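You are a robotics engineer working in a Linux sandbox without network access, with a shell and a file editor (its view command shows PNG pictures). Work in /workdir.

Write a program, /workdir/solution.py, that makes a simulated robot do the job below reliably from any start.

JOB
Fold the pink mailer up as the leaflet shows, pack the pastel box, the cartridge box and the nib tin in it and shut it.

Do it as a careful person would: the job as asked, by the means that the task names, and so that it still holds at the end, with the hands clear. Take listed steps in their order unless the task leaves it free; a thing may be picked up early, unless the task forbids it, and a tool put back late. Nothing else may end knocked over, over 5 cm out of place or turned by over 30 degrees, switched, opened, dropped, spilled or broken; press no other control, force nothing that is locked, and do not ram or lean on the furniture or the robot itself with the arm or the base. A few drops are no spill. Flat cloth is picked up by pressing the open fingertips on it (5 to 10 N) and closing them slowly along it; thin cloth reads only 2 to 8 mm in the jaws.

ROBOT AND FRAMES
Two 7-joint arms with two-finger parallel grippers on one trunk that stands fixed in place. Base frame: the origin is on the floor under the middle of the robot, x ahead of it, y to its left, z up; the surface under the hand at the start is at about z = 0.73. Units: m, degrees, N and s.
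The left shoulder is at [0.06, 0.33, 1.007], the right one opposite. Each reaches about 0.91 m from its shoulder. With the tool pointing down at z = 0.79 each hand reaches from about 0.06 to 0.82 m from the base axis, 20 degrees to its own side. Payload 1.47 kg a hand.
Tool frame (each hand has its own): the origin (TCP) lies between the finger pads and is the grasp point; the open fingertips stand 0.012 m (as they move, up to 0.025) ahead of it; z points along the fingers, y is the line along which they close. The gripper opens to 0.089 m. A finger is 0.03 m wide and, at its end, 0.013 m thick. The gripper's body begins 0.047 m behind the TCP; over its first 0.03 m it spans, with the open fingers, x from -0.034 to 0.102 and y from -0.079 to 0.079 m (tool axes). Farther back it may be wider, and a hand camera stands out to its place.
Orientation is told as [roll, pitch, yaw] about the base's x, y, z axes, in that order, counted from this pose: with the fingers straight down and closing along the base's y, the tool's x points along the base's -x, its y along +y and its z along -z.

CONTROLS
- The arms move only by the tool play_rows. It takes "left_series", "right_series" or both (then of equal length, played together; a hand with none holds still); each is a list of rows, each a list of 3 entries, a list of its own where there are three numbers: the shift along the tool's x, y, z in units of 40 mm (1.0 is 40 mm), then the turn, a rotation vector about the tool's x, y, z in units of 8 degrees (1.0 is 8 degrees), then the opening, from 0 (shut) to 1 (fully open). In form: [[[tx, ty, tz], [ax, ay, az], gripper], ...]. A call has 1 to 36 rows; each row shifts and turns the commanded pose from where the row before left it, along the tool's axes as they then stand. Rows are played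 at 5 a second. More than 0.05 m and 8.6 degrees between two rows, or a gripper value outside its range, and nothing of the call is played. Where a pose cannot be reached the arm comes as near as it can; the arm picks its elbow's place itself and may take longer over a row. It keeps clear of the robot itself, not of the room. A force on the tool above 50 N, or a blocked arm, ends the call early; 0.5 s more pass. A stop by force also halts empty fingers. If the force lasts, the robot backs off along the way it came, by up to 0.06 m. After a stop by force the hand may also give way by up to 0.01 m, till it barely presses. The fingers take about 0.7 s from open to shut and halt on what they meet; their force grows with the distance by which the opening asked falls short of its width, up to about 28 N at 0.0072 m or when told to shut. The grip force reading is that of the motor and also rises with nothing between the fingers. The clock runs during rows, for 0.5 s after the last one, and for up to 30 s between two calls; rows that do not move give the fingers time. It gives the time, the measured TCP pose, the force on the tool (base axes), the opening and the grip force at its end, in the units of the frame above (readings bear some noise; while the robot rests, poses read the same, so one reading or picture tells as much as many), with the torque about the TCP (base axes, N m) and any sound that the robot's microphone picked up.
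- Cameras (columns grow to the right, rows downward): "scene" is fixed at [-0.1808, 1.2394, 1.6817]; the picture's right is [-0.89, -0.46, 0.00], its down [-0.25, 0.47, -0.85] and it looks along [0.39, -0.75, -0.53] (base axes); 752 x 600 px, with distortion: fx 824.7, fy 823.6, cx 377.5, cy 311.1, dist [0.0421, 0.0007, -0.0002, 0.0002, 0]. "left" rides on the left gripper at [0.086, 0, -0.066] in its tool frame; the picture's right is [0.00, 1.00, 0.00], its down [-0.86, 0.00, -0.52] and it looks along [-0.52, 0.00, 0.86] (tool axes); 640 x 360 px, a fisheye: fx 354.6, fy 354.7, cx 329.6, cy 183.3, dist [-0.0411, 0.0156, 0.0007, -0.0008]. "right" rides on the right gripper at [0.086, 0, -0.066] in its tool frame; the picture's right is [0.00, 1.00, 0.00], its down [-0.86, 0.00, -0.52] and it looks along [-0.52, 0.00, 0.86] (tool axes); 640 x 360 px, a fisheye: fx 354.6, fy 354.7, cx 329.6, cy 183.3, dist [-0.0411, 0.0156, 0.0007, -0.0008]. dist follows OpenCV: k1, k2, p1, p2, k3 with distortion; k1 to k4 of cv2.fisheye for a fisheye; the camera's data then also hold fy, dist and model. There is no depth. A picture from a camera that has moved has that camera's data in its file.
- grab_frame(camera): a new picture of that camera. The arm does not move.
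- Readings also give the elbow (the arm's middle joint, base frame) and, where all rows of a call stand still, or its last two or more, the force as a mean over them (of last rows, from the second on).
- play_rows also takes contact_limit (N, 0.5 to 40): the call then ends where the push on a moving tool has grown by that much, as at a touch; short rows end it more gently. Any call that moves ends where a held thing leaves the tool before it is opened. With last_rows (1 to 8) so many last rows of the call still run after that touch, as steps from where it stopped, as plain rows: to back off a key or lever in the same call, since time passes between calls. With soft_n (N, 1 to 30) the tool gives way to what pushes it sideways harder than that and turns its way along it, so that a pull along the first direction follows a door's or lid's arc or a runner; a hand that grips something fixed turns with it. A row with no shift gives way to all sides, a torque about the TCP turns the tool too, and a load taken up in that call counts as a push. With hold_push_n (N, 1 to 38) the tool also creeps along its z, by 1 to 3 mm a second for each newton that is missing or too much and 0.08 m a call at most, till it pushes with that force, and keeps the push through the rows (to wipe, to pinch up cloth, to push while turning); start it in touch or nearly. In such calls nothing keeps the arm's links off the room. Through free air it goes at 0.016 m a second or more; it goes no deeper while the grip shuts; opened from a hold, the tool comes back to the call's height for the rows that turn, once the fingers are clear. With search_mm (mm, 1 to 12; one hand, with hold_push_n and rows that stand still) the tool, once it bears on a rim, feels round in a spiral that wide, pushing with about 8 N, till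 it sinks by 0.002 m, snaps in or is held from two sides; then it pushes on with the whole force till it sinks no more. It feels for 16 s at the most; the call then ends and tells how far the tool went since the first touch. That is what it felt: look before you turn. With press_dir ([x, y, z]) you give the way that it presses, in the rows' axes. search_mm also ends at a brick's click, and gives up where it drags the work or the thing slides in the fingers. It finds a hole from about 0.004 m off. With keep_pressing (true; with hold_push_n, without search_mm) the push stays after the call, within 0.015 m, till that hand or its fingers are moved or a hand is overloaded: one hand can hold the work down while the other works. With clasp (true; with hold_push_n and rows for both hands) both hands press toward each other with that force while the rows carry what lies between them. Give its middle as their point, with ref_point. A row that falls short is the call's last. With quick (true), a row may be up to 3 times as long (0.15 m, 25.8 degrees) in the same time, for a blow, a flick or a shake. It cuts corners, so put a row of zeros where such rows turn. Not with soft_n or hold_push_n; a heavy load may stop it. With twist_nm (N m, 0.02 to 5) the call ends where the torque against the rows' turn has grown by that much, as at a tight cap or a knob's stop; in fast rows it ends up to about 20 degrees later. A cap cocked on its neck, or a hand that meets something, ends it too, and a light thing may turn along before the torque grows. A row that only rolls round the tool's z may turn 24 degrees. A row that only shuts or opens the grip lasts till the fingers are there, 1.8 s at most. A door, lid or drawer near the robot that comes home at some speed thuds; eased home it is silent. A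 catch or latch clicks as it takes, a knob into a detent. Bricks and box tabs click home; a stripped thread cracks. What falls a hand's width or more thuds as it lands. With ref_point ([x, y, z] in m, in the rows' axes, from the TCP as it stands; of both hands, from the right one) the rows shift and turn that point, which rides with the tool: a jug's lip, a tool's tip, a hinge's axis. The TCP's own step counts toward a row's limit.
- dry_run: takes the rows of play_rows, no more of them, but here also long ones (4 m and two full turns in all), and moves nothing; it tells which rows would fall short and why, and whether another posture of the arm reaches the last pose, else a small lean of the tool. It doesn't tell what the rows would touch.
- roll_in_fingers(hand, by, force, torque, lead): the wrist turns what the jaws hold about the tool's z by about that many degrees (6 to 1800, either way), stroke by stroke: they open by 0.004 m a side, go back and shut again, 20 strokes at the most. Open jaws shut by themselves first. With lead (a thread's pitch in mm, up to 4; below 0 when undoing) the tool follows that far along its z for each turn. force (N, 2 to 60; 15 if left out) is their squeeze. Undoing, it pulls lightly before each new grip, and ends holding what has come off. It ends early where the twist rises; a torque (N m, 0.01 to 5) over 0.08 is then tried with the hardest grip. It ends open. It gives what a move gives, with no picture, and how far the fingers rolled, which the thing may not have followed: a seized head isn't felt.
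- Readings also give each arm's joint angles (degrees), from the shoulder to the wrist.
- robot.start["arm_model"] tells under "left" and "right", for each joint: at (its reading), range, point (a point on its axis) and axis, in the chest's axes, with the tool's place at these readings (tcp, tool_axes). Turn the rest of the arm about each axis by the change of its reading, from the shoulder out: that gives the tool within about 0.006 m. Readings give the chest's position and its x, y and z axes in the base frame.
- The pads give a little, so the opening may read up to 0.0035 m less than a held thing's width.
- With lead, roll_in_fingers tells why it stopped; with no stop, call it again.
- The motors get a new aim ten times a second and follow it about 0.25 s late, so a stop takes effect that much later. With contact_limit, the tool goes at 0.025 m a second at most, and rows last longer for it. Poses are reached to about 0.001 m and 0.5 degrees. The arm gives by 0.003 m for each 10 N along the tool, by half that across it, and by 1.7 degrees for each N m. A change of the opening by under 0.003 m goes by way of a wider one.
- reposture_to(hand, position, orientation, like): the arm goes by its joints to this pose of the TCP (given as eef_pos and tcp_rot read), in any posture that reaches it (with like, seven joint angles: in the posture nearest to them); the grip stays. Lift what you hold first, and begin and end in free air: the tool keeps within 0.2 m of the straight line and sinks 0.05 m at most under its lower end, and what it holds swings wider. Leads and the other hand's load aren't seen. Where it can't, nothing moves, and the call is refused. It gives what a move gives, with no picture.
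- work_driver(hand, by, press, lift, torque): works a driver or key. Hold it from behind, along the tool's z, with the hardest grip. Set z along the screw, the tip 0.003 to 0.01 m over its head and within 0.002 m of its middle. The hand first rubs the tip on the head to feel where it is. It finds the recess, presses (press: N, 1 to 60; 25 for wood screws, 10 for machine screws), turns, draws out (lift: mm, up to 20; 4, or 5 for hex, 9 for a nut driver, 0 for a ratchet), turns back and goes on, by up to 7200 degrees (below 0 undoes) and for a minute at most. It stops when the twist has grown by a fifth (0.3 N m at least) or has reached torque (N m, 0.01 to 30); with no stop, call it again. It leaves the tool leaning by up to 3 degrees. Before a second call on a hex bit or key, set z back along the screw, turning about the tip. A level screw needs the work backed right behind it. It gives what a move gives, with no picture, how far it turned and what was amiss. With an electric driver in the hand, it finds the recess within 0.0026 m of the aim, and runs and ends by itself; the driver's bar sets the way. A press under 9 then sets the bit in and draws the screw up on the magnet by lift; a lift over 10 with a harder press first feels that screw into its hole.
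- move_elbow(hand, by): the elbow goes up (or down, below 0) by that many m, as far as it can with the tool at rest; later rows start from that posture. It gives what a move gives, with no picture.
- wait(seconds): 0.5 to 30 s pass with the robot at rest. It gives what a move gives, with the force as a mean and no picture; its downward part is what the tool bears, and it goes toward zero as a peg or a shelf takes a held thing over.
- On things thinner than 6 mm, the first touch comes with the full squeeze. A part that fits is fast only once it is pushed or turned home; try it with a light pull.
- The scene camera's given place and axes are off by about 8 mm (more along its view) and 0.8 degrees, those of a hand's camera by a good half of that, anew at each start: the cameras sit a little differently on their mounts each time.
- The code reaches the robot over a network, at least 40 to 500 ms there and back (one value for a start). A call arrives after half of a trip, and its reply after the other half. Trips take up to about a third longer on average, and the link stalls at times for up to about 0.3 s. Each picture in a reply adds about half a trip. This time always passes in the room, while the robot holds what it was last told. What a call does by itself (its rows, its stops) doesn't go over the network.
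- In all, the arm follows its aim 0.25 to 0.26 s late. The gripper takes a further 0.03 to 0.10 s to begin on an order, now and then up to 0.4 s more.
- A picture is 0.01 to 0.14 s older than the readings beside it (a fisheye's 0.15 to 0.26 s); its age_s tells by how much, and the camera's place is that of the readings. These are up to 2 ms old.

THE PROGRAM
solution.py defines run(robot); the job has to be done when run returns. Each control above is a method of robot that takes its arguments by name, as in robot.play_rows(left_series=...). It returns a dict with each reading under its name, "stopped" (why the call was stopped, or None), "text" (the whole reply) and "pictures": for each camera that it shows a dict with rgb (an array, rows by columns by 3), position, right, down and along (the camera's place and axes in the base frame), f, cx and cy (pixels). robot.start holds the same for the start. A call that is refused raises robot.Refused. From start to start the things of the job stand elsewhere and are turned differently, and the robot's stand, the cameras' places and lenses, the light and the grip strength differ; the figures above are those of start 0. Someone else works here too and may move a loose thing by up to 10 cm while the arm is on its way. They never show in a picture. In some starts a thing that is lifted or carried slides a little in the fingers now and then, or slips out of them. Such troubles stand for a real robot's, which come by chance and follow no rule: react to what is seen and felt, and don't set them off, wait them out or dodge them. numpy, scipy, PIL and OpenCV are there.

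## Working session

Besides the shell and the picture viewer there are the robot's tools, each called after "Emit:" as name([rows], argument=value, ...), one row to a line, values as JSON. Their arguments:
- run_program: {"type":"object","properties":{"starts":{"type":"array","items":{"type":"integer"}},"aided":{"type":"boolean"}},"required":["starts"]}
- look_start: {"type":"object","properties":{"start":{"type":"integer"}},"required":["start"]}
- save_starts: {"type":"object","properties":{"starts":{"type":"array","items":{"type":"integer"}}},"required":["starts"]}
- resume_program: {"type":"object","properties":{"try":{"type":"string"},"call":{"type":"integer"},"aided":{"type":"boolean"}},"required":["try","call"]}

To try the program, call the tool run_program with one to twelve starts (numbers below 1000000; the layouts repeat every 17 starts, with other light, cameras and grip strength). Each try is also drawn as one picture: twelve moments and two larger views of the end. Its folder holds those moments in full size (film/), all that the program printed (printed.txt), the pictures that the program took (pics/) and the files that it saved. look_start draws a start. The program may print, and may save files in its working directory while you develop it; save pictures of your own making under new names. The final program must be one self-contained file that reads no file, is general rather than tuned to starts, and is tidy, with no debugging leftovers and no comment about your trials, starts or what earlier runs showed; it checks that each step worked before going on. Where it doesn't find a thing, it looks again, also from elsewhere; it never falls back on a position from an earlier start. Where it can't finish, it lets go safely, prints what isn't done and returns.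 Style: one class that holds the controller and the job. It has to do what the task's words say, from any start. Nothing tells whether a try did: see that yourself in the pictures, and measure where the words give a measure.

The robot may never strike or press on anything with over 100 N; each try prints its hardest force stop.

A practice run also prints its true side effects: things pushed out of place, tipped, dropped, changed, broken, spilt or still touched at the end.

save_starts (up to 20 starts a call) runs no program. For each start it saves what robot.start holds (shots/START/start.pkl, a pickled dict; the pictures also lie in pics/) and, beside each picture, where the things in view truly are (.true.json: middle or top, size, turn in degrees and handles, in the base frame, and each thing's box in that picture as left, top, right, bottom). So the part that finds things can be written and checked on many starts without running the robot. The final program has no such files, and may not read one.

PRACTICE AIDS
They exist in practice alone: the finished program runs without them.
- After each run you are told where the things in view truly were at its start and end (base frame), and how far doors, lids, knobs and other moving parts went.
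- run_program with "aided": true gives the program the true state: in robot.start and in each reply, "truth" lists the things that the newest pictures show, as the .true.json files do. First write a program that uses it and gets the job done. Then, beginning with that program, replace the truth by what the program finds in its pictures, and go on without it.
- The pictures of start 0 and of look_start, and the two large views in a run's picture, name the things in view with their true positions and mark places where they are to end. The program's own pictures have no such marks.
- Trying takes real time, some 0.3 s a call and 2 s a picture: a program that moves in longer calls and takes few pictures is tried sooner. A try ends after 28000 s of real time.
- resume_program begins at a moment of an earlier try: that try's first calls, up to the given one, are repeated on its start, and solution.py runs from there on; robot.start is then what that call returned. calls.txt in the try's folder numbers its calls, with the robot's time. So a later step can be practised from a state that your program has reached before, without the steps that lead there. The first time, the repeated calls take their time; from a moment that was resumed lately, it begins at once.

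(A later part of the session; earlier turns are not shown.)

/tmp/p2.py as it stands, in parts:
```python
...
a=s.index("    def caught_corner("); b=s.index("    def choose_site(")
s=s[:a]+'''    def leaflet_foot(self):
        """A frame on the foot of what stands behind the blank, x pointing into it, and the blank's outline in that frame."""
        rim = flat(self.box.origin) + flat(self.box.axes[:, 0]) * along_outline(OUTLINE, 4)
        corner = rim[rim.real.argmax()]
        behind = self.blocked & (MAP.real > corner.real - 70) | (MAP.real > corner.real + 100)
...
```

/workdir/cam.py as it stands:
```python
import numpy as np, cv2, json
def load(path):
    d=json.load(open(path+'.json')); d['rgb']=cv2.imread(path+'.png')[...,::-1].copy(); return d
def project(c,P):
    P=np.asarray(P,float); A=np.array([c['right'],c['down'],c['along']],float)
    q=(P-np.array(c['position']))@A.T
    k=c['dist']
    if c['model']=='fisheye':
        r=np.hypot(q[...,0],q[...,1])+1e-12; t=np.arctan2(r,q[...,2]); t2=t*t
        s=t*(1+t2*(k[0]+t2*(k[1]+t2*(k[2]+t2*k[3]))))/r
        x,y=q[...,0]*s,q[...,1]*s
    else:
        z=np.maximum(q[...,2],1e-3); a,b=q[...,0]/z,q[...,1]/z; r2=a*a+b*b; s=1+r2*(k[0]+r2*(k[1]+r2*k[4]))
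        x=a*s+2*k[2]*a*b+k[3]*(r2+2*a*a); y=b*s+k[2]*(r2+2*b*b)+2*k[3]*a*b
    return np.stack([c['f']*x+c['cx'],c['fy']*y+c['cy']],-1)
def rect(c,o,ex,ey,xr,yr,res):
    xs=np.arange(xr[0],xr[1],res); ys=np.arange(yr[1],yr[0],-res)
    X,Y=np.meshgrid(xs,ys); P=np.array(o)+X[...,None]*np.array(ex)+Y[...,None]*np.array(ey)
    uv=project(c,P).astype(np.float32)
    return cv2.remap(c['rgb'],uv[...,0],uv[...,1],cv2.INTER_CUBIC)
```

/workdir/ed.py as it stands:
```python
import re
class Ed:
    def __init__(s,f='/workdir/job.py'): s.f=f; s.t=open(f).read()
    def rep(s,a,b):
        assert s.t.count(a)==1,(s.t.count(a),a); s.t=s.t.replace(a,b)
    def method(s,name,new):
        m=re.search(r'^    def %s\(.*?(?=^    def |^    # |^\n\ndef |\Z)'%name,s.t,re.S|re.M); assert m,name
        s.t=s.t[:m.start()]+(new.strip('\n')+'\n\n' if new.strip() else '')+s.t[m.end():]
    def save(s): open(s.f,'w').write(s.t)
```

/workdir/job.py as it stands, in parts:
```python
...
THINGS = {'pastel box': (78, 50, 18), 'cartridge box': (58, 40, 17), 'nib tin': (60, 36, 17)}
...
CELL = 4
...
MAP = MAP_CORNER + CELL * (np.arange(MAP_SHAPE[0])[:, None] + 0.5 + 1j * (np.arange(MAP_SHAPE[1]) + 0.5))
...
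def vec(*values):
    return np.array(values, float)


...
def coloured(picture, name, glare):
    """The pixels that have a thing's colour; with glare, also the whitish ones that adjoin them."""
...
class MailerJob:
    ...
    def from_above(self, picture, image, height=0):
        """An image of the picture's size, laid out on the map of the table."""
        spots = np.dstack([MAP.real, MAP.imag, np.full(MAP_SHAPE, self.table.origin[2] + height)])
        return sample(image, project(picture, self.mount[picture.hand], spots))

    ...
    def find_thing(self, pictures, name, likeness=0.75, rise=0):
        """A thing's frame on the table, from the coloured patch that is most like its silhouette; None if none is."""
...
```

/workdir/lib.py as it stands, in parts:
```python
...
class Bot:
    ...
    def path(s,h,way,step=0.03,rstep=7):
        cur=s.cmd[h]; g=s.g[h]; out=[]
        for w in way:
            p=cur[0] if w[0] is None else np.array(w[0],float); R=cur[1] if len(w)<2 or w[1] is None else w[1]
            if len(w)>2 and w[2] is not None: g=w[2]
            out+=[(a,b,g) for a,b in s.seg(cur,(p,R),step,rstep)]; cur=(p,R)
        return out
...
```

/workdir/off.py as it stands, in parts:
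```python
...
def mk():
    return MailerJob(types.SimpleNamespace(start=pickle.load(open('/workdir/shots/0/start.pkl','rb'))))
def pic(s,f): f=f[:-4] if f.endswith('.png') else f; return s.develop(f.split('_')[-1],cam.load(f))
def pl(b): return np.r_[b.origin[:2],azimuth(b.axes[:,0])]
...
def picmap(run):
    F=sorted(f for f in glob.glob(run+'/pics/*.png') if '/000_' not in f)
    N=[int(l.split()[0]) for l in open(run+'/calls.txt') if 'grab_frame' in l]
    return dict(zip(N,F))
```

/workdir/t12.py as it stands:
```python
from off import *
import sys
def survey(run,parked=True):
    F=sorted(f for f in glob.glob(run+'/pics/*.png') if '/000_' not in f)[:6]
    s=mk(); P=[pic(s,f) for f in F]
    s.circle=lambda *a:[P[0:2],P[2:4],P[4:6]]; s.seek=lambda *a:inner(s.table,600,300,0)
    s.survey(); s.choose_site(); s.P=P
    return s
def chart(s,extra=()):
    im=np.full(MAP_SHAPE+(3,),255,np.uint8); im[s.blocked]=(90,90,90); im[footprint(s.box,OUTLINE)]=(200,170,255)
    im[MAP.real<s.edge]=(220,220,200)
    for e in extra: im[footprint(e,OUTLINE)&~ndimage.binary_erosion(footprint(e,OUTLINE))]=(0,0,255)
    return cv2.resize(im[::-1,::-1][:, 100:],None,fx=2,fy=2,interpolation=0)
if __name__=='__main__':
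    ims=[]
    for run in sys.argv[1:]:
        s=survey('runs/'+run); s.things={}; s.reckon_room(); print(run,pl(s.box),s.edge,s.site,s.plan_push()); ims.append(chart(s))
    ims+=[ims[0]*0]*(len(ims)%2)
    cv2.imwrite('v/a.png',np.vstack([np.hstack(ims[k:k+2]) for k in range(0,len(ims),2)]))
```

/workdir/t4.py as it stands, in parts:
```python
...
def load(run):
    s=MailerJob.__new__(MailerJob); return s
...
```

```bash
cd /workdir && sed -n "/MARK after fold_side \['left'\]/,\$p" runs/143_start217/log.txt | cut -c1-215 | head -28
```

```text
MARK after fold_side ['left'] call 230 t 542.4 wall 692
  231 l t=545 fly:402<hold:440 tip=[-57.1 -12.  102.1] err=[ 0.3  0.8 -0.6] F=[ 1.  -0.1  0.3] gap=4.2 q=[39, 32, 12, 97, 1, 37, 137] el=1229 oF=[-0.4 -0.   0.2]
  232 l t=548 hold:441<pin_floor:1004 tip=[-31.1  -4.    7. ] err=[1.5 1.1 5.5] F=[ 0.4 -1.4  6.6] gap=4.2 q=[42, 46, 9, 91, 0, 29, 137] el=1172 oF=[ 0.7  0.  -0.2]
  233 l t=549 hold:447<pin_floor:1004 tip=[-31.   -3.8   6.7] err=[ 1.5  1.6 11.2] F=[-4.1 -3.8 16.5] gap=4.9 q=[43, 46, 9, 91, 0, 29, 137] el=1173 oF=[ 0.5 -0.2  0.2]
  234 l t=550 hold:447<pin_floor:1004 tip=[-31.   -3.7   6.6] err=[ 2.5  2.6 15. ] F=[-6.2 -4.6 19.7] gap=4.4 q=[43, 46, 9, 91, 0, 28, 137] el=1173 oF=[-0.1  0.3  0.4]
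  235 l t=552 hold:447<pin_floor:1004 tip=[-30.4  -5.7   6.4] err=[ 4.5  1.6 17.1] F=[-3.3 -5.7 21.6] gap=0.0 q=[43, 46, 9, 92, 0, 27, 137] el=1176 oF=[0.8 0.  1. ]
  236 l t=554 hold:447<pin_floor:1004 tip=[-30.4  -5.6   6.5] err=[ 5.2  3.  19.3] F=[-2.1 -3.5 22.9] gap=0.0 q=[43, 46, 9, 92, 0, 26, 137] el=1174 oF=[ 0.9 -0.2  0.1]
  237 l t=554 hold:447<pin_floor:1004 tip=[-30.4  -5.7   6.5] err=[ 5.7  3.8 21. ] F=[-0.6 -2.3 23.2] gap=0.0 q=[43, 46, 9, 93, 0, 26, 137] el=1175 oF=[-0.2 -0.2  0.8]
  238 r t=556 fly:402<fold_side:1351 tip=[138.4 -71.  197.5] err=[-1.6 -1.1  0.3] F=[-0.1 -0.  -0. ] gap=88.8 q=[-43, -25, 33, 142, 15, 60, 106] el=1295 oF=[-0.9 -2.2 23.8]
SEE 239 r fold_side:1351 [ 486.3 -235.9  -90.9] err None q=0.97/0.3 fw=83/ bw=81/ l=-1/ rfe=93/ rbe=87/ lfe=97/ lbe=86/ low=88/ lwt=83/ liw=97/
  240 r t=560 fly:402<meet_edge:991 tip=[227.5  -4.5  18.7] err=[-1.   0.4 -0. ] F=[ 0.  -0.4  0.1] gap=0.0 q=[-43, 16, 24, 136, -13, 30, 82] el=1276 oF=[-0.9 -3.1 24.7]
  241 r t=562 meet_edge:992<raise_side:1099 tip=[228.1  -2.9   8.8] err=[-0.6  2.3 11.1] F=[-3.8 -7.  23.4] gap=0.0 q=[-41, 18, 22, 135, -15, 29, 85] el=1272 oF=[ 0.4 -1.3 22.7]
  242 r t=564 meet_edge:993<raise_side:1099 tip=[219.8  -0.1   4.5] err=[2.1 4.8 6.8] F=[ 1.7  3.1 10.3] gap=0.0 q=[-42, 19, 24, 135, -17, 28, 87] el=1271 oF=[-0.4 -2.2 23.9]
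  243 r t=566 meet_edge:1000<raise_side:1099 tip=[215.1  -1.5   3.4] err=[1.5 3.6 4.7] F=[1.6 2.4 7.2] gap=0.0 q=[-42, 18, 24, 136, -17, 28, 88] el=1270 oF=[-0.5 -1.5 23.4]
  244 r t=568 meet_edge:1000<raise_side:1099 tip=[211.4  -2.9   2.8] err=[2.1 2.2 3.3] F=[2.8 1.7 6.1] gap=0.0 q=[-42, 18, 25, 136, -17, 28, 88] el=1270 oF=[-0.2 -1.5 24.2]
  245 r t=569 meet_edge:1000<raise_side:1099 tip=[207.2  -3.4   3. ] err=[1.3 1.7 2.9] F=[ 2.8 -0.3  5.2] gap=0.0 q=[-41, 18, 25, 136, -17, 28, 88] el=1270 oF=[-0.6 -1.5 23.6]
  246 r t=570 meet_edge:1000<raise_side:1099 tip=[203.9  -3.7   2.9] err=[1.5 1.5 2.3] F=[3.  0.3 4.9] gap=0.0 q=[-41, 18, 25, 136, -17, 28, 89] el=1270 oF=[-0.4 -1.6 23.7]
  247 r t=572 meet_edge:1000<raise_side:1099 tip=[201.   -3.6   2.9] err=[1.9 1.5 1.9] F=[2.9 0.1 5.3] gap=0.0 q=[-41, 18, 25, 137, -17, 28, 89] el=1274 oF=[-0.5 -1.8 23.8]
  248 r t=577 raise_side:1100<fold_side:1352 tip=[161.3  -4.8   3.5] err=[-0.8  0.2  0.2] F=[ 0.1  0.1 -0.4] gap=0.0 q=[-36, 17, 26, 138, -16, 27, 94] el=1274 oF=[ 0.1 -0.9 23.9]
  249 r t=578 press:461<raise_side:1103 tip=[158.6  -5.3   3.3] err=[-0.5 -0.4  0. ] F=[-0.2  0.1 -0.4] gap=0.0 q=[-36, 17, 26, 138, -16, 27, 94] el=1275 oF=[-0.7 -1.8 23.5]
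  250 r t=580 press:461<raise_side:1103 tip=[155.9  -4.9   3.6] err=[-0.2  0.1  0.3] F=[ 0.   0.3 -0.3] gap=0.0 q=[-36, 17, 26, 138, -16, 27, 94] el=1274 oF=[-0.5 -2.1 23.5]
  251 r t=583 raise_side:1105<fold_side:1352 tip=[109.4  -4.8  44.9] err=[-0.7  0.1  0. ] F=[-0.8  0.2  0. ] gap=0.0 q=[-33, 9, 31, 139, -8, 33, 95] el=1289 oF=[-0.5 -1.2 22.8]
  252 r t=586 raise_side:1107<fold_side:1352 tip=[229.2 -15.3 110.4] err=[-0.8 -0.3  0.4] F=[-0.2  0.2  0.1] gap=0.0 q=[-43, 1, 24, 134, 0, 45, 73] el=1300 oF=[-0.7 -0.8 23.3]
  253 r t=588 fly:402<fold_side:1352 tip=[138.6 -70.4 197.3] err=[-1.5 -0.4 -0. ] F=[-0.2 -0.3  0.3] gap=88.9 q=[-42, -24, 32, 142, 14, 60, 107] el=1292 oF=[-0.3 -1.5 23.6]
SEE 254 r fold_side:1352 [ 486.5 -236.3  -91.1] err None q=0.96/0.4 fw=83/ bw=83/ l=-3/ rfe=93/ rbe=88/ row=1/ rwt=-22/ riw=25/ lfe=97/ lbe=86/ low=88/ lwt=83/ liw=97/
  255 r t=591 fly:402<meet_edge:991 tip=[228.2  -4.2  19.3] err=[-0.4  0.7  0.6] F=[0.1 0.3 0.3] gap=0.0 q=[-45, 16, 26, 135, -14, 31, 84] el=1277 oF=[-0.2 -0.5 23.8]
  256 r t=594 meet_edge:992<raise_side:1099 tip=[228.   -3.1   9.1] err=[-0.8  2.  11.4] F=[-3.9 -7.  23.7] gap=0.0 q=[-43, 18, 24, 135, -17, 29, 86] el=1270 oF=[ 0.5 -0.6 22.6]
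  257 r t=596 meet_edge:993<raise_side:1099 tip=[219.    0.3   4.9] err=[1.3 5.3 7.2] F=[ 1.2  3.  10.5] gap=0.0 q=[-42, 18, 24, 136, -17, 28, 87] el=1272 oF=[ 0.1 -1.2 23.4]
```

```bash
cd /workdir && cat off.py; ls runs/143_start217/pics | head -20; python3 - <<'EOF'
from off import *
from t12 import *
s=survey('runs/143_start217')
print(s.site,s.edge,{k:pl(v) for k,v in s.things.items()})
ims=[]
F=sorted(f for f in glob.glob('runs/143_start217/pics/*.png') if '/000_' not in f)[:6]
for f,p in zip(F,s.P):
    im=cv2.imread(f)
    m=coloured(p,'nib tin',False); c=cv2.findContours(m,cv2.RETR_LIST,cv2.CHAIN_APPROX_NONE)[0]; cv2.drawContours(im,c,-1,(0,0,255),1)
    ims.append(im)
    for n in THINGS:
        fr=s.find_thing([p],n,0.5); print(f[-16:],n,fr and pl(fr),round(s.debug,2))
cv2.imwrite('v/a.png',np.vstack([np.hstack(ims[k:k+2]) for k in (0,2,4)]))
EOF
```

```text
import glob,json,pickle,time,types
from job import *
import cam
np.set_printoptions(precision=1,suppress=True,linewidth=200)
def mk():
    return MailerJob(types.SimpleNamespace(start=pickle.load(open('/workdir/shots/0/start.pkl','rb'))))
def pic(s,f): f=f[:-4] if f.endswith('.png') else f; return s.develop(f.split('_')[-1],cam.load(f))
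def pl(b): return np.r_[b.origin[:2],azimuth(b.axes[:,0])]
def draw(s,p,f,box=None,folds=None):
    im=cv2.imread(f).copy(); fr=panel_frames(box or s.box,s.folds if folds is None else folds); K=2
    im=cv2.resize(im,None,fx=K,fy=K,interpolation=cv2.INTER_CUBIC)
    px=mark_pixels(p,s.mount[p.hand],fr)[0]
    for q in px: cv2.circle(im,tuple(np.int32((q+.5)*K*4-2)),3,(255,255,0),-1,16,2)
    m,n,o=match_edges(p,s.mount[p.hand],fr,8)
    for q,k,nn in zip(o,m,n): cv2.circle(im,tuple(np.int32((q+.5)*K*4-2)),6,(0,255,0) if abs((q-px[k])@nn)<2 else (0,0,255),-1,16,2)
    return im
def picmap(run):
    F=sorted(f for f in glob.glob(run+'/pics/*.png') if '/000_' not in f)
    N=[int(l.split()[0]) for l in open(run+'/calls.txt') if 'grab_frame' in l]
    return dict(zip(N,F))
000_left.json
000_left.png
000_right.json
000_right.png
000_scene.json
000_scene.png
005_left.json
005_left.png
006_right.json
006_right.png
012_left.json
012_left.png
013_right.json
013_right.png
017_left.json
017_left.png
018_right.json
018_right.png
022_left.json
022_left.png
(461-232j) 332.0 {'pastel box': array([413.4, -22.8, 134.9]), 'cartridge box': array([725.5,  20.7,  45.6]), 'nib tin': array([408.9, -29.2, 138.6])}
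ics/005_left.png pastel box [415.9 -21.5 133. ] 0.93
ics/005_left.png cartridge box [410.5 -25.7 132.3] 0.95
ics/005_left.png nib tin [529.8  36.9  99. ] 0.91
cs/006_right.png pastel box [418.  -15.8 129.8] 0.89
cs/006_right.png cartridge box [413.3  -8.2 133.7] 0.86
cs/006_right.png nib tin [419.2 -18.  141.3] 0.92
ics/012_left.png pastel box [413.4 -22.8 134.9] 0.97
ics/012_left.png cartridge box [725.5  20.7  45.6] 0.95
ics/012_left.png nib tin [411.5 -31.9 132.2] 0.94
cs/013_right.png pastel box [414.2 -16.7 132.8] 0.93
cs/013_right.png cartridge box [725.5  21.6  45.5] 0.68
cs/013_right.png nib tin [526.1  41.9  98.1] 0.89
ics/017_left.png pastel box [411.8 -21.5 135.9] 0.97
ics/017_left.png cartridge box [401.2 -22.7 138.5] 0.89
ics/017_left.png nib tin [408.9 -29.2 138.6] 0.94
cs/018_right.png pastel box [413.2 -18.8 134.1] 0.95
cs/018_right.png cartridge box None 0.5
cs/018_right.png nib tin [525.1  39.8  95.7] 0.92
```

View /workdir/v/a.png

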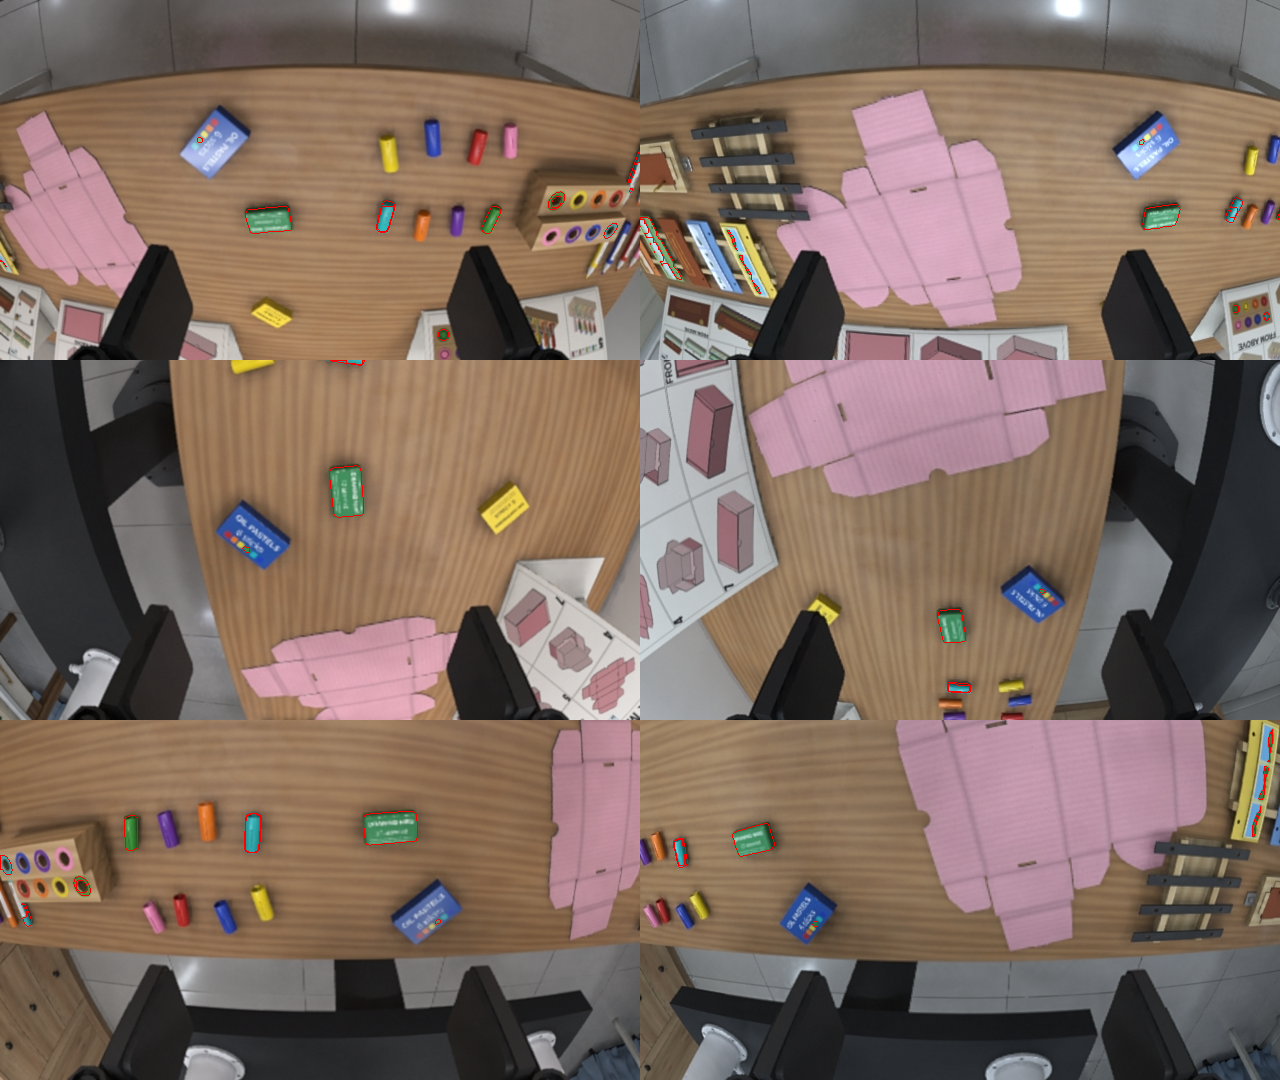

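```bash
cd /workdir && cat > t17.py <<'EOF'
from off import *
import sys,os
def cands(s,p,name,rise=0):
    size=vec(*THINGS[name]); core=coloured(p,name,False); out=[]
    labels=cv2.connectedComponents(coloured(p,name,True))[1]; spread=s.from_above(p,labels,size[2])
    for label in np.flatnonzero(abs(np.bincount(spread.ravel())*CELL**2/size[0]/size[1]-1.35)<0.7):
        out.append((MAP[spread==label].mean(),core[labels==label].mean()))
    return out
good=[];bad=[]
for run in sorted(glob.glob('runs/1[34][0-9]_start*')):
    if not os.path.exists(run+'/looks.pkl'): continue
    L=pickle.load(open(run+'/looks.pkl','rb')); pm=picmap(run); s=mk()
    for l in L:
        if l['n'] not in pm or not any(k in l['by'] for k in ('pick','park','circle','packed')): continue
        s.wood=dict(l['wood']); s.mount=l['mount']; p=pic(s,pm[l['n']])
        if p.hand!=l['hand']: continue
        for name in THINGS:
            t=l['truth'].get(name)
            pos=complex(*t['centre'][:2])*1000 if t else None
            if pos is None: continue
            for c,share in cands(s,p,name):
                (good if abs(c-pos)<25 else bad).append((round(share,2),name,run[5:],l['n'],l['by'][:10]))
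print(len(good),sorted(good)[:25]); print(len(bad),sorted(bad)[-25:])
EOF
timeout 500 python3 t17.py; sed -n '/MARK after fold_side \[.left.\]/,/latch_side/p' runs/143_start206/log.txt | cut -c1-215 | head -24;  grep -n -B7 -A3 "50 N" runs/143_start214/log.txt | cut -c1-215
```

```text
MARK after fold_side ['left'] call 234 t 584.8 wall 739
  235 l t=587 fly:402<hold:440 tip=[-57.9 -13.2 101.6] err=[-0.6 -0.3 -1.2] F=[ 0.2  0.3 -0.3] gap=3.5 q=[43, 5, -7, 135, 21, 28, 111] el=1293 oF=[0.6 0.3 0.8]
  236 l t=590 hold:441<pin_floor:1004 tip=[-29.8  -5.    6.8] err=[2.6 0.3 5.2] F=[-1.2 -3.1 12.1] gap=3.5 q=[41, 23, -1, 131, 33, 15, 102] el=1258 oF=[-1.1 -0.8 -0.1]
  237 l t=592 hold:447<pin_floor:1004 tip=[-29.6  -5.7   6.6] err=[ 3.2  0.3 10.2] F=[-3.5 -6.5 21.6] gap=1.9 q=[41, 23, 0, 131, 33, 15, 102] el=1258 oF=[0.  0.2 0.1]
  238 l t=593 hold:447<pin_floor:1004 tip=[-29.8  -6.4   6.5] err=[ 3.8  1.1 12.1] F=[-2.8 -6.7 25. ] gap=0.0 q=[41, 22, 0, 131, 33, 14, 102] el=1256 oF=[ 0.   0.  -0.5]
  239 r t=595 fly:402<fold_side:1351 tip=[139.7 -72.8 195.6] err=[-0.3 -2.8 -1.5] F=[0.1 0.1 0.1] gap=88.4 q=[-17, -22, 39, 139, 16, 60, 134] el=1294 oF=[-3.  -6.2 24.6]
SEE 240 r fold_side:1351 [462.1 -29.2 -87.8] err None q=0.97/0.2 fw=81/ bw=92/ l=-1/ rfe=90/ rbe=87/ lfe=94/ lbe=86/ low=88/ lwt=83/ liw=97/
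  241 r t=598 fly:402<meet_edge:991 tip=[228.5  -7.4  17.2] err=[ 0.  -2.3 -1.5] F=[0.8 0.3 0.2] gap=0.1 q=[-19, 12, 28, 141, -12, 29, 106] el=1284 oF=[-2.3 -6.1 24.4]
  242 r t=601 meet_edge:992<raise_side:1099 tip=[228.2  -5.7  -0.2] err=[-0.3 -0.4  2.1] F=[-0.3 -2.6  9.4] gap=0.1 q=[-17, 16, 26, 141, -15, 26, 109] el=1276 oF=[-2.5 -5.1 24.3]
  243 r t=603 meet_edge:993<raise_side:1099 tip=[221.4  -4.8  -0.1] err=[3.8 0.5 2.2] F=[ 8.3 -0.9  9.5] gap=0.1 q=[-16, 16, 25, 140, -16, 26, 111] el=1275 oF=[-2.8 -5.3 24.1]
  244 r t=604 meet_edge:1000<raise_side:1099 tip=[221.4  -4.8  -0.1] err=[4.1 0.5 1.2] F=[ 8.3 -0.3  7.4] gap=0.1 q=[-16, 16, 25, 140, -16, 26, 111] el=1275 oF=[-2.8 -5.2 24. ]
  245 r t=605 meet_edge:1000<raise_side:1099 tip=[221.3  -4.8  -0. ] err=[4.4 0.5 0.5] F=[ 9.3 -0.1  5.4] gap=0.1 q=[-16, 16, 25, 140, -16, 26, 111] el=1275 oF=[-2.9 -4.8 23.9]
  246 r t=606 meet_edge:1000<raise_side:1099 tip=[221.3  -4.8  -0. ] err=[ 4.2  0.5 -0. ] F=[ 9.  -0.   5.5] gap=0.1 q=[-16, 16, 25, 140, -16, 26, 111] el=1275 oF=[-2.7 -5.  24.2]
  247 r t=608 meet_edge:1000<raise_side:1099 tip=[221.2  -4.8  -0. ] err=[ 4.1  0.5 -0.5] F=[ 9.2 -0.2  5.2] gap=0.1 q=[-16, 16, 25, 140, -16, 26, 111] el=1276 oF=[-2.9 -5.  23.8]
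  248 r t=609 meet_edge:1000<raise_side:1099 tip=[221.2  -4.8  -0. ] err=[ 4.   0.5 -1. ] F=[8.9 0.8 2.9] gap=0.1 q=[-16, 16, 25, 140, -16, 26, 111] el=1275 oF=[-2.9 -4.9 23.9]
  249 r t=614 raise_side:1100<fold_side:1352 tip=[162.7  -5.6   3.7] err=[ 0.7 -0.5  0.4] F=[2.  0.  1.3] gap=0.1 q=[-12, 18, 29, 138, -18, 28, 120] el=1274 oF=[-3.8 -4.8 23.5]
  250 r t=616 press:461<raise_side:1103 tip=[162.   -5.5   2.7] err=[ 3.  -0.4 -0.6] F=[ 7.9 -0.8  2.2] gap=0.1 q=[-12, 18, 29, 137, -18, 28, 120] el=1271 oF=[-2.7 -4.9 23.7]
  251 r t=617 press:461<raise_side:1103 tip=[161.6  -5.5   2.4] err=[ 3.5 -0.4 -0.9] F=[9.1 0.2 1.8] gap=0.1 q=[-11, 18, 29, 137, -18, 28, 120] el=1271 oF=[-3.  -4.7 24.4]
!  252 right raise_side:1105<fold_side:1352 stopped in row 14 (left hand): the force on the tool passed its limit at 50 N (the readings are from after the stop); the commanded pose is now the measured one
  252 r t=620 raise_side:1105<fold_side:1352 tip=[131.3  -3.6  44.2] err=[0. 0. 0.] F=[ 0.4 -0.2 -0.7] gap=0.1 q=[-11, 13, 33, 135, -11, 35, 119] el=1283 oF=[-1.7  0.3  3.5]
  253 l t=622 raise_side:1105<fold_side:1352 tip=[-31.9  -6.    6.3] err=[ 1.8  2.2 12. ] F=[-4.4 -5.3 25.3] gap=0.9 q=[40, 22, 0, 131, 33, 14, 101] el=1258 oF=[1.1 0.5 0.4]
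  254 r t=624 raise_side:1105<fold_side:1352 tip=[111.1  -6.5  44.1] err=[ 1.  -1.3 -0.8] F=[ 1.5 -0.6 -0.1] gap=0.1 q=[-8, 14, 33, 134, -12, 36, 122] el=1282 oF=[-4.  -4.5 25.3]
  255 r t=626 raise_side:1107<fold_side:1352 tip=[230.1 -17.4 110.7] err=[ 0.2 -2.4  0.7] F=[-0.  -0.3 -0.2] gap=0.1 q=[-19, -5, 29, 140, 4, 44, 95] el=1304 oF=[-3.6 -5.2 25.3]
  256 r t=628 fly:402<fold_side:1352 tip=[140.1 -68.7 199. ] err=[0.1 1.3 1.9] F=[-0.2 -0.5  0.3] gap=88.5 q=[-16, -21, 38, 138, 15, 60, 135] el=1292 oF=[-4.1 -5.  25. ]
150-  155 l t=388 fly:402<fold_ears:1344 tip=[-140.2  -68.4  196.4] err=[-0.2  1.6 -0.9] F=[-0.6 -0.2  0.1] gap=88.9 q=[57, 0, -13, 121, 0, 58, 172] el=1298 oF=[-0.1  0.  -0.2]
151-SEE 156 l fold_ears:1344 [ 464.1 -129.6  -86.1] err None q=0.95/0.2 fw=79/ bw=78/ l=1/ rfe=96/ rbe=83/ lfe=-13/ lbe=-22/
152-MARK after fold_ears ['right'] call 157 t 389.7 wall 488
153-  158 r t=393 fly:402<hold:440 tip=[ 56.3 -13.  103.1] err=[-0.9 -0.3  0.4] F=[0.3 0.9 0.8] gap=4.8 q=[-30, -6, 45, 144, 31, 36, 76] el=1302 oF=[ 0.2 -0.1  0. ]
154-  159 r t=396 hold:441<pin_floor:1004 tip=[32.4 -4.2  7. ] err=[0.4 1.3 5.5] F=[ 0.6 -1.5 10.9] gap=4.8 q=[-21, 17, 38, 144, 12, 14, 90] el=1272 oF=[0.1 0.9 1.1]
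155-  160 r t=397 hold:447<pin_floor:1004 tip=[32.4 -4.   6.7] err=[ 0.1  1.9 11. ] F=[ 0.5 -6.  24. ] gap=5.4 q=[-20, 17, 38, 144, 12, 14, 90] el=1272 oF=[-0.1 -0.7  0.7]
156-  161 r t=398 hold:447<pin_floor:1004 tip=[32.2 -4.3  6.6] err=[-0.1  3.  12.2] F=[-0.1 -5.7 26.9] gap=4.9 q=[-20, 17, 38, 144, 12, 14, 90] el=1273 oF=[ 0.1  0.2 -0.1]
157:!  162 left fly:402<fold_ears:1339 stopped in row 2 (right hand): the force on the tool passed its limit at 50 N (the readings are from after the stop); the commanded pose is now the measured one
158-  162 l t=399 fly:402<fold_ears:1339 tip=[-140.9  -63.6  196.4] err=[0. 0. 0.] F=[-0.3 -0.1 -0.3] gap=88.9 q=[57, 0, -13, 121, 0, 58, 172] el=1298 oF=[ 0.2 -1.4  4.2]
159-  163 r t=402 fly:402<fold_ears:1339 tip=[32.6 -5.8  5.9] err=[ 0.   1.6 11.2] F=[ 2.3 -9.3 30.9] gap=0.0 q=[-20, 17, 37, 144, 12, 14, 90] el=1275 oF=[-0.2 -0.8  0.1]
160-  164 l t=404 fly:402<fold_ears:1339 tip=[-139.9  -70.5  197.4] err=[ 0.1 -0.5  0.1] F=[ 0.2 -0.2  0.1] gap=88.9 q=[57, 0, -12, 122, 0, 58, 174] el=1299 oF=[ 2.4 -9.  30.4]Traceback (most recent call last):
  File "/workdir/t17.py", line 12, in <module>
    L=pickle.load(open(run+'/looks.pkl','rb')); pm=picmap(run); s=mk()
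EOFError: Ran out of input
```

```bash
cd /workdir && sed -i "s/    if not os.path.exists(run+'\/looks.pkl'): continue/    if not os.path.exists(run+'\/looks.pkl') or os.path.getsize(run+'\/looks.pkl')==0: continue/" t17.py && timeout 560 python3 t17.py
```

```text
558 [(np.float64(0.36), 'nib tin', '134_start83', 99, 'circle:583'), (np.float64(0.54), 'pastel box', '134_start78', 16, 'pick:728<p'), (np.float64(0.57), 'nib tin', '140_start3', 9, 'circle:583'), (np.float64(0.63), 'cartridge box', '137_start85', 373, 'packed_at:'), (np.float64(0.63), 'pastel box', '137_start78', 12, 'circle:583'), (np.float64(0.64), 'cartridge box', '137_start85', 390, 'packed_at:'), (np.float64(0.64), 'nib tin', '134_start83', 31, 'park:781<c'), (np.float64(0.64), 'pastel box', '134_start78', 12, 'circle:583'), (np.float64(0.64), 'pastel box', '137_start78', 13, 'circle:583'), (np.float64(0.68), 'pastel box', '134_start83', 64, 'park:781<c'), (np.float64(0.71), 'cartridge box', '137_start85', 362, 'packed_at:'), (np.float64(0.75), 'nib tin', '134_start83', 6, 'circle:583'), (np.float64(0.76), 'nib tin', '134_start70', 12, 'circle:583'), (np.float64(0.76), 'nib tin', '134_start83', 12, 'circle:583'), (np.float64(0.76), 'nib tin', '141_start16', 9, 'circle:583'), (np.float64(0.77), 'cartridge box', '134_start80', 311, 'pick:728<p'), (np.float64(0.77), 'nib tin', '134_start80', 60, 'circle:583'), (np.float64(0.77), 'nib tin', '137_start85', 15, 'circle:583'), (np.float64(0.77), 'nib tin', '140_start3', 6, 'circle:583'), (np.float64(0.78), 'nib tin', '134_start81', 9, 'circle:583'), (np.float64(0.78), 'nib tin', '138_start86', 85, 'circle:583'), (np.float64(0.78), 'nib tin', '140_start16', 9, 'circle:583'), (np.float64(0.79), 'nib tin', '134_start83', 92, 'circle:583'), (np.float64(0.79), 'nib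 tin', '137_start78', 73, 'circle:583'), (np.float64(0.79), 'nib tin', '140_start16', 5, 'circle:583')]
697 [(np.float64(1.0), 'cartridge box', '134_start78', 83, 'circle:583'), (np.float64(1.0), 'cartridge box', '134_start78', 91, 'circle:583'), (np.float64(1.0), 'cartridge box', '134_start80', 6, 'circle:583'), (np.float64(1.0), 'cartridge box', '134_start80', 68, 'circle:583'), (np.float64(1.0), 'cartridge box', '134_start81', 9, 'circle:583'), (np.float64(1.0), 'cartridge box', '134_start81', 13, 'circle:583'), (np.float64(1.0), 'cartridge box', '134_start81', 93, 'circle:583'), (np.float64(1.0), 'cartridge box', '134_start83', 16, 'circle:583'), (np.float64(1.0), 'cartridge box', '134_start83', 64, 'park:781<c'), (np.float64(1.0), 'cartridge box', '137_start78', 9, 'circle:583'), (np.float64(1.0), 'cartridge box', '137_start78', 73, 'circle:583'), (np.float64(1.0), 'cartridge box', '137_start78', 81, 'circle:583'), (np.float64(1.0), 'cartridge box', '137_start78', 305, 'pick:728<p'), (np.float64(1.0), 'cartridge box', '137_start85', 11, 'circle:583'), (np.float64(1.0), 'cartridge box', '137_start85', 15, 'circle:583'), (np.float64(1.0), 'cartridge box', '138_start103', 9, 'circle:583'), (np.float64(1.0), 'cartridge box', '138_start103', 15, 'circle:583'), (np.float64(1.0), 'cartridge box', '138_start103', 84, 'circle:583'), (np.float64(1.0), 'cartridge box', '138_start103', 88, 'circle:583'), (np.float64(1.0), 'cartridge box', '138_start103', 92, 'circle:583'), (np.float64(1.0), 'cartridge box', '138_start86', 93, 'circle:583'), (np.float64(1.0), 'cartridge box', '140_start16', 9, 'circle:583'), (np.float64(1.0), 'cartridge box', '140_start16', 13, 'circle:583'), (np.float64(1.0), 'cartridge box', '141_start16', 9, 'circle:583'), (np.float64(1.0), 'cartridge box', '141_start16',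 13, 'circle:583')]
```

```bash
cd /workdir && cat > /tmp/e3.py <<'EOF'
from ed import Ed
e=Ed()
e.rep('''                hull = cv2.convexHull(np.argwhere(labels == label)''','''                if glare and coloured(picture, name, False)[labels == label].mean() < 0.25:
                    continue
                hull = cv2.convexHull(np.argwhere(labels == label)''')
e.rep('''                if -result.fun > best[0]:
''','''                self.debug_all.append((-result.fun, result.x)) if hasattr(self, 'debug_all') else None
                if -result.fun > best[0]:
''')
e.save()
EOF
PYTHONPATH=/workdir python3 /tmp/e3.py; ls shots | tr '\n' ' '; ls shots/0/pics; cat > t18.py <<'EOF'
from off import *
import sys,os
TR={}
for d in glob.glob('shots/*'):
    k=int(d.split('/')[1])%17
    for f in glob.glob(d+'/**/*.true.json',recursive=True):
        j=json.load(open(f)); j=j if isinstance(j,list) else j.get('things',j)
        for t in j:
            if t['name'] in THINGS: TR.setdefault(k,{})[t['name']]=1000*complex(*t['centre'][:2])
for run in sorted(glob.glob('runs/1[34][0-9]_start*')):
    k=int(run.split('start')[1])%17
    F=sorted(f for f in glob.glob(run+'/pics/*.png') if '/000_' not in f)[:6]
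    if len(F)<6 or 'scene' in ''.join(F): continue
    s=mk(); P=[pic(s,f) for f in F]; line=run[5:]+' '
    for name in THINGS:
        if name not in TR[k]: continue
        s.debug_all=[]; s.find_thing(P,name)
        g=[a for a,x in s.debug_all if abs(complex(*x[:2])-TR[k][name])<25]; b=[(a,x) for a,x in s.debug_all if abs(complex(*x[:2])-TR[k][name])>=25]
        w=max(b,key=lambda v:v[0],default=(0,np.zeros(3)))
        line+=' | %s %.2f(%d) false %.2f %s'%(name[:3],max(g,default=0),sum(a>.75 for a in g),w[0],np.round(w[1][:2]) if w[0]>.8 else '')
    print(line,flush=True)
EOF
timeout 500 python3 t18.py
```

```text
0 1 10 11 12 13 14 15 16 2 3 4 5 6 7 8 9 000_left.json
000_left.png
000_left.true.json
000_right.json
000_right.png
000_right.true.json
000_scene.json
000_scene.png
000_scene.true.json
130_start51  | pas 0.94(6) false 0.00  | car 0.98(6) false 0.77  | nib 0.95(5) false 0.48 
130_start52  | pas 0.97(12) false 0.54  | car 0.97(8) false 0.75  | nib 0.95(10) false 0.77 
130_start53  | pas 0.95(10) false 0.67  | car 0.98(6) false 0.80  | nib 0.94(11) false 0.55 
130_start55  | pas 0.97(12) false 0.57  | car 0.97(12) false 0.79  | nib 0.92(3) false 0.54 
130_start57  | pas 0.96(12) false 0.55  | car 0.97(6) false 0.75  | nib 0.95(10) false 0.54 
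130_start58  | pas 0.94(9) false 0.56  | car 0.97(10) false 0.78  | nib 0.93(11) false 0.60 
131_start51  | pas 0.94(12) false 0.54  | car 0.97(12) false 0.75  | nib 0.94(9) false 0.57 
131_start60  | pas 0.96(12) false 0.53  | car 0.94(4) false 0.75  | nib 0.95(10) false 0.72 
131_start61  | pas 0.97(10) false 0.61  | car 0.97(12) false 0.77  | nib 0.96(12) false 0.77 
131_start62  | pas 0.97(12) false 0.54  | car 0.98(12) false 0.78  | nib 0.94(8) false 0.79 
132_start68  | pas 0.94(12) false 0.54  | car 0.97(12) false 0.69  | nib 0.94(6) false 0.72 
132_start69  | pas 0.98(12) false 0.53  | car 0.98(8) false 0.78  | nib 0.94(11) false 0.81 [514. 418.]
132_start70  | pas 0.97(10) false 0.70  | car 0.97(4) false 0.81 [517. 570.] | nib 0.97(11) false 0.57 
132_start72  | pas 0.97(12) false 0.55  | car 0.98(12) false 0.81 [515. 532.] | nib 0.92(4) false 0.81 [514. 531.]
132_start75  | pas 0.92(8) false 0.96 [578. 265.] | car 0.95(12) false 0.78  | nib 0.95(12) false 0.57 
132_start78  | pas 0.97(10) false 0.62  | car 0.97(12) false 0.73  | nib 0.96(11) false 0.76 
132_start80  | pas 0.98(12) false 0.52  | car 0.97(8) false 0.75  | nib 0.93(7) false 0.74 
132_start83  | pas 0.96(8) false 0.59  | car 0.97(12) false 0.79  | nib 0.96(10) false 0.45 
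134_start69  | pas 0.97(12) false 0.54  | car 0.97(8) false 0.75  | nib 0.95(11) false 0.77 
134_start70  | pas 0.97(10) false 0.70  | car 0.96(4) false 0.79  | nib 0.97(11) false 0.57 
134_start78  | pas 0.96(10) false 0.62  | car 0.97(12) false 0.74  | nib 0.95(11) false 0.75 
134_start80  | pas 0.98(12) false 0.53  | car 0.97(7) false 0.75  | nib 0.92(7) false 0.73 
134_start81  | pas 0.98(12) false 0.54  | car 0.96(4) false 0.74  | nib 0.93(12) false 0.56 
134_start83  | pas 0.95(8) false 0.59  | car 0.98(12) false 0.78  | nib 0.96(10) false 0.44 
137_start78  | pas 0.96(10) false 0.61  | car 0.97(12) false 0.73  | nib 0.95(11) false 0.76 
137_start85  | pas 0.97(12) false 0.55  | car 0.98(12) false 0.73  | nib 0.93(10) false 0.76 
137_start86  | pas 0.97(12) false 0.53  | car 0.97(8) false 0.78  | nib 0.94(10) false 0.73 
138_start103  | pas 0.97(12) false 0.54  | car 0.96(8) false 0.75  | nib 0.95(12) false 0.77 
138_start86  | pas 0.97(12) false 0.53  | car 0.97(8) false 0.78  | nib 0.95(10) false 0.74 
140_start16  | pas 0.96(12) false 0.53  | car 0.94(12) false 0.80  | nib 0.94(11) false 0.86 [394. 534.]
140_start3  | pas 0.97(12) false 0.52  | car 0.96(6) false 0.76  | nib 0.94(12) false 0.78 
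141_start16  | pas 0.97(12) false 0.53  | car 0.94(12) false 0.81 [394. 534.] | nib 0.96(12) false 0.87 [394. 534.]
142_start206  | pas 0.98(10) false 0.68  | car 0.95(4) false 0.80 [521. 595.] | nib 0.93(12) false 0.57 
142_start208  | pas 0.97(12) false 0.57  | car 0.98(12) false 0.77  | nib 0.90(4) false 0.82 [508. 525.]
142_start210  | pas 0.98(12) false 0.55  | car 0.97(6) false 0.76  | nib 0.94(12) false 0.54 
142_start212  | pas 0.96(8) false 0.61  | car 0.96(10) false 0.67  | nib 0.95(10) false 0.62 
142_start213  | pas 0.96(12) false 0.52  | car 0.95(4) false 0.78  | nib 0.96(10) false 0.73 
142_start215  | pas 0.93(12) false 0.54  | car 0.97(12) false 0.71  | nib 0.91(8) false 0.50 
142_start218  | pas 0.96(12) false 0.54  | car 0.97(12) false 0.75  | nib 0.93(6) false 0.80 
143_start206  | pas 0.98(9) false 0.68  | car 0.91(4) false 0.81 [520. 595.] | nib 0.93(12) false 0.59 
143_start211  | pas 0.95(9) false 0.56  | car 0.96(12) false 0.76  | nib 0.95(10) false 0.56 
143_start213  | pas 0.96(12) false 0.54  | car 0.95(4) false 0.80  | nib 0.96(10) false 0.73 
143_start214  | pas 0.98(11) false 0.53  | car 0.98(12) false 0.76  | nib 0.94(9) false 0.52 
143_start216  | pas 0.96(12) false 0.52  | car 0.96(8) false 0.74  | nib 0.92(7) false 0.66 
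143_start217  | pas 0.98(11) false 0.53  | car 0.95(4) false 0.75  | nib 0.93(12) false 0.50 
143_start219  | pas 0.98(8) false 0.62  | car 0.97(12) false 0.75  | nib 0.94(10) false 0.47 
```

```bash
cd /workdir && ls && cat mk.sh && wc -l job.py
```

```text
__pycache__
aims
cam.py
core.py
dev.py
ed.py
geo0.py
grip.py
job.py
job_v1.py
job_v10.py
job_v11.py
job_v2.py
job_v3.py
job_v4.py
job_v5.py
job_v6.py
job_v7.py
job_v8.py
job_v9.py
kin.py
lg.sh
lib.py
mk.sh
mont.py
off.py
pics
push.py
runs
rv.py
shots
sim.py
solution.py
st.py
start0
t0.py
t1.py
t10.py
t11.py
t12.py
t13.py
t14.py
t15.py
t16.py
t17.py
t18.py
t2.py
t3.py
t4.py
t5.py
t6.py
t7.py
t8.py
t9.py
v
#!/bin/bash
# mk.sh final | log | dev N
cd /workdir
if [ "$1" = final ]; then grep -v "self.debug" job.py > solution.py
elif [ "$1" = log ]; then (cat job.py; grep -v "^from job" dev.py; printf "\n\ndef run(robot):\n    Dev(robot).go(${2:-10})\n") > solution.py
else printf "import sys\nsys.path.insert(0, '/workdir')\nfrom dev import Dev\n\n\ndef run(robot):\n    Dev(robot).go($2)\n" > solution.py; fi
1457 job.py
```

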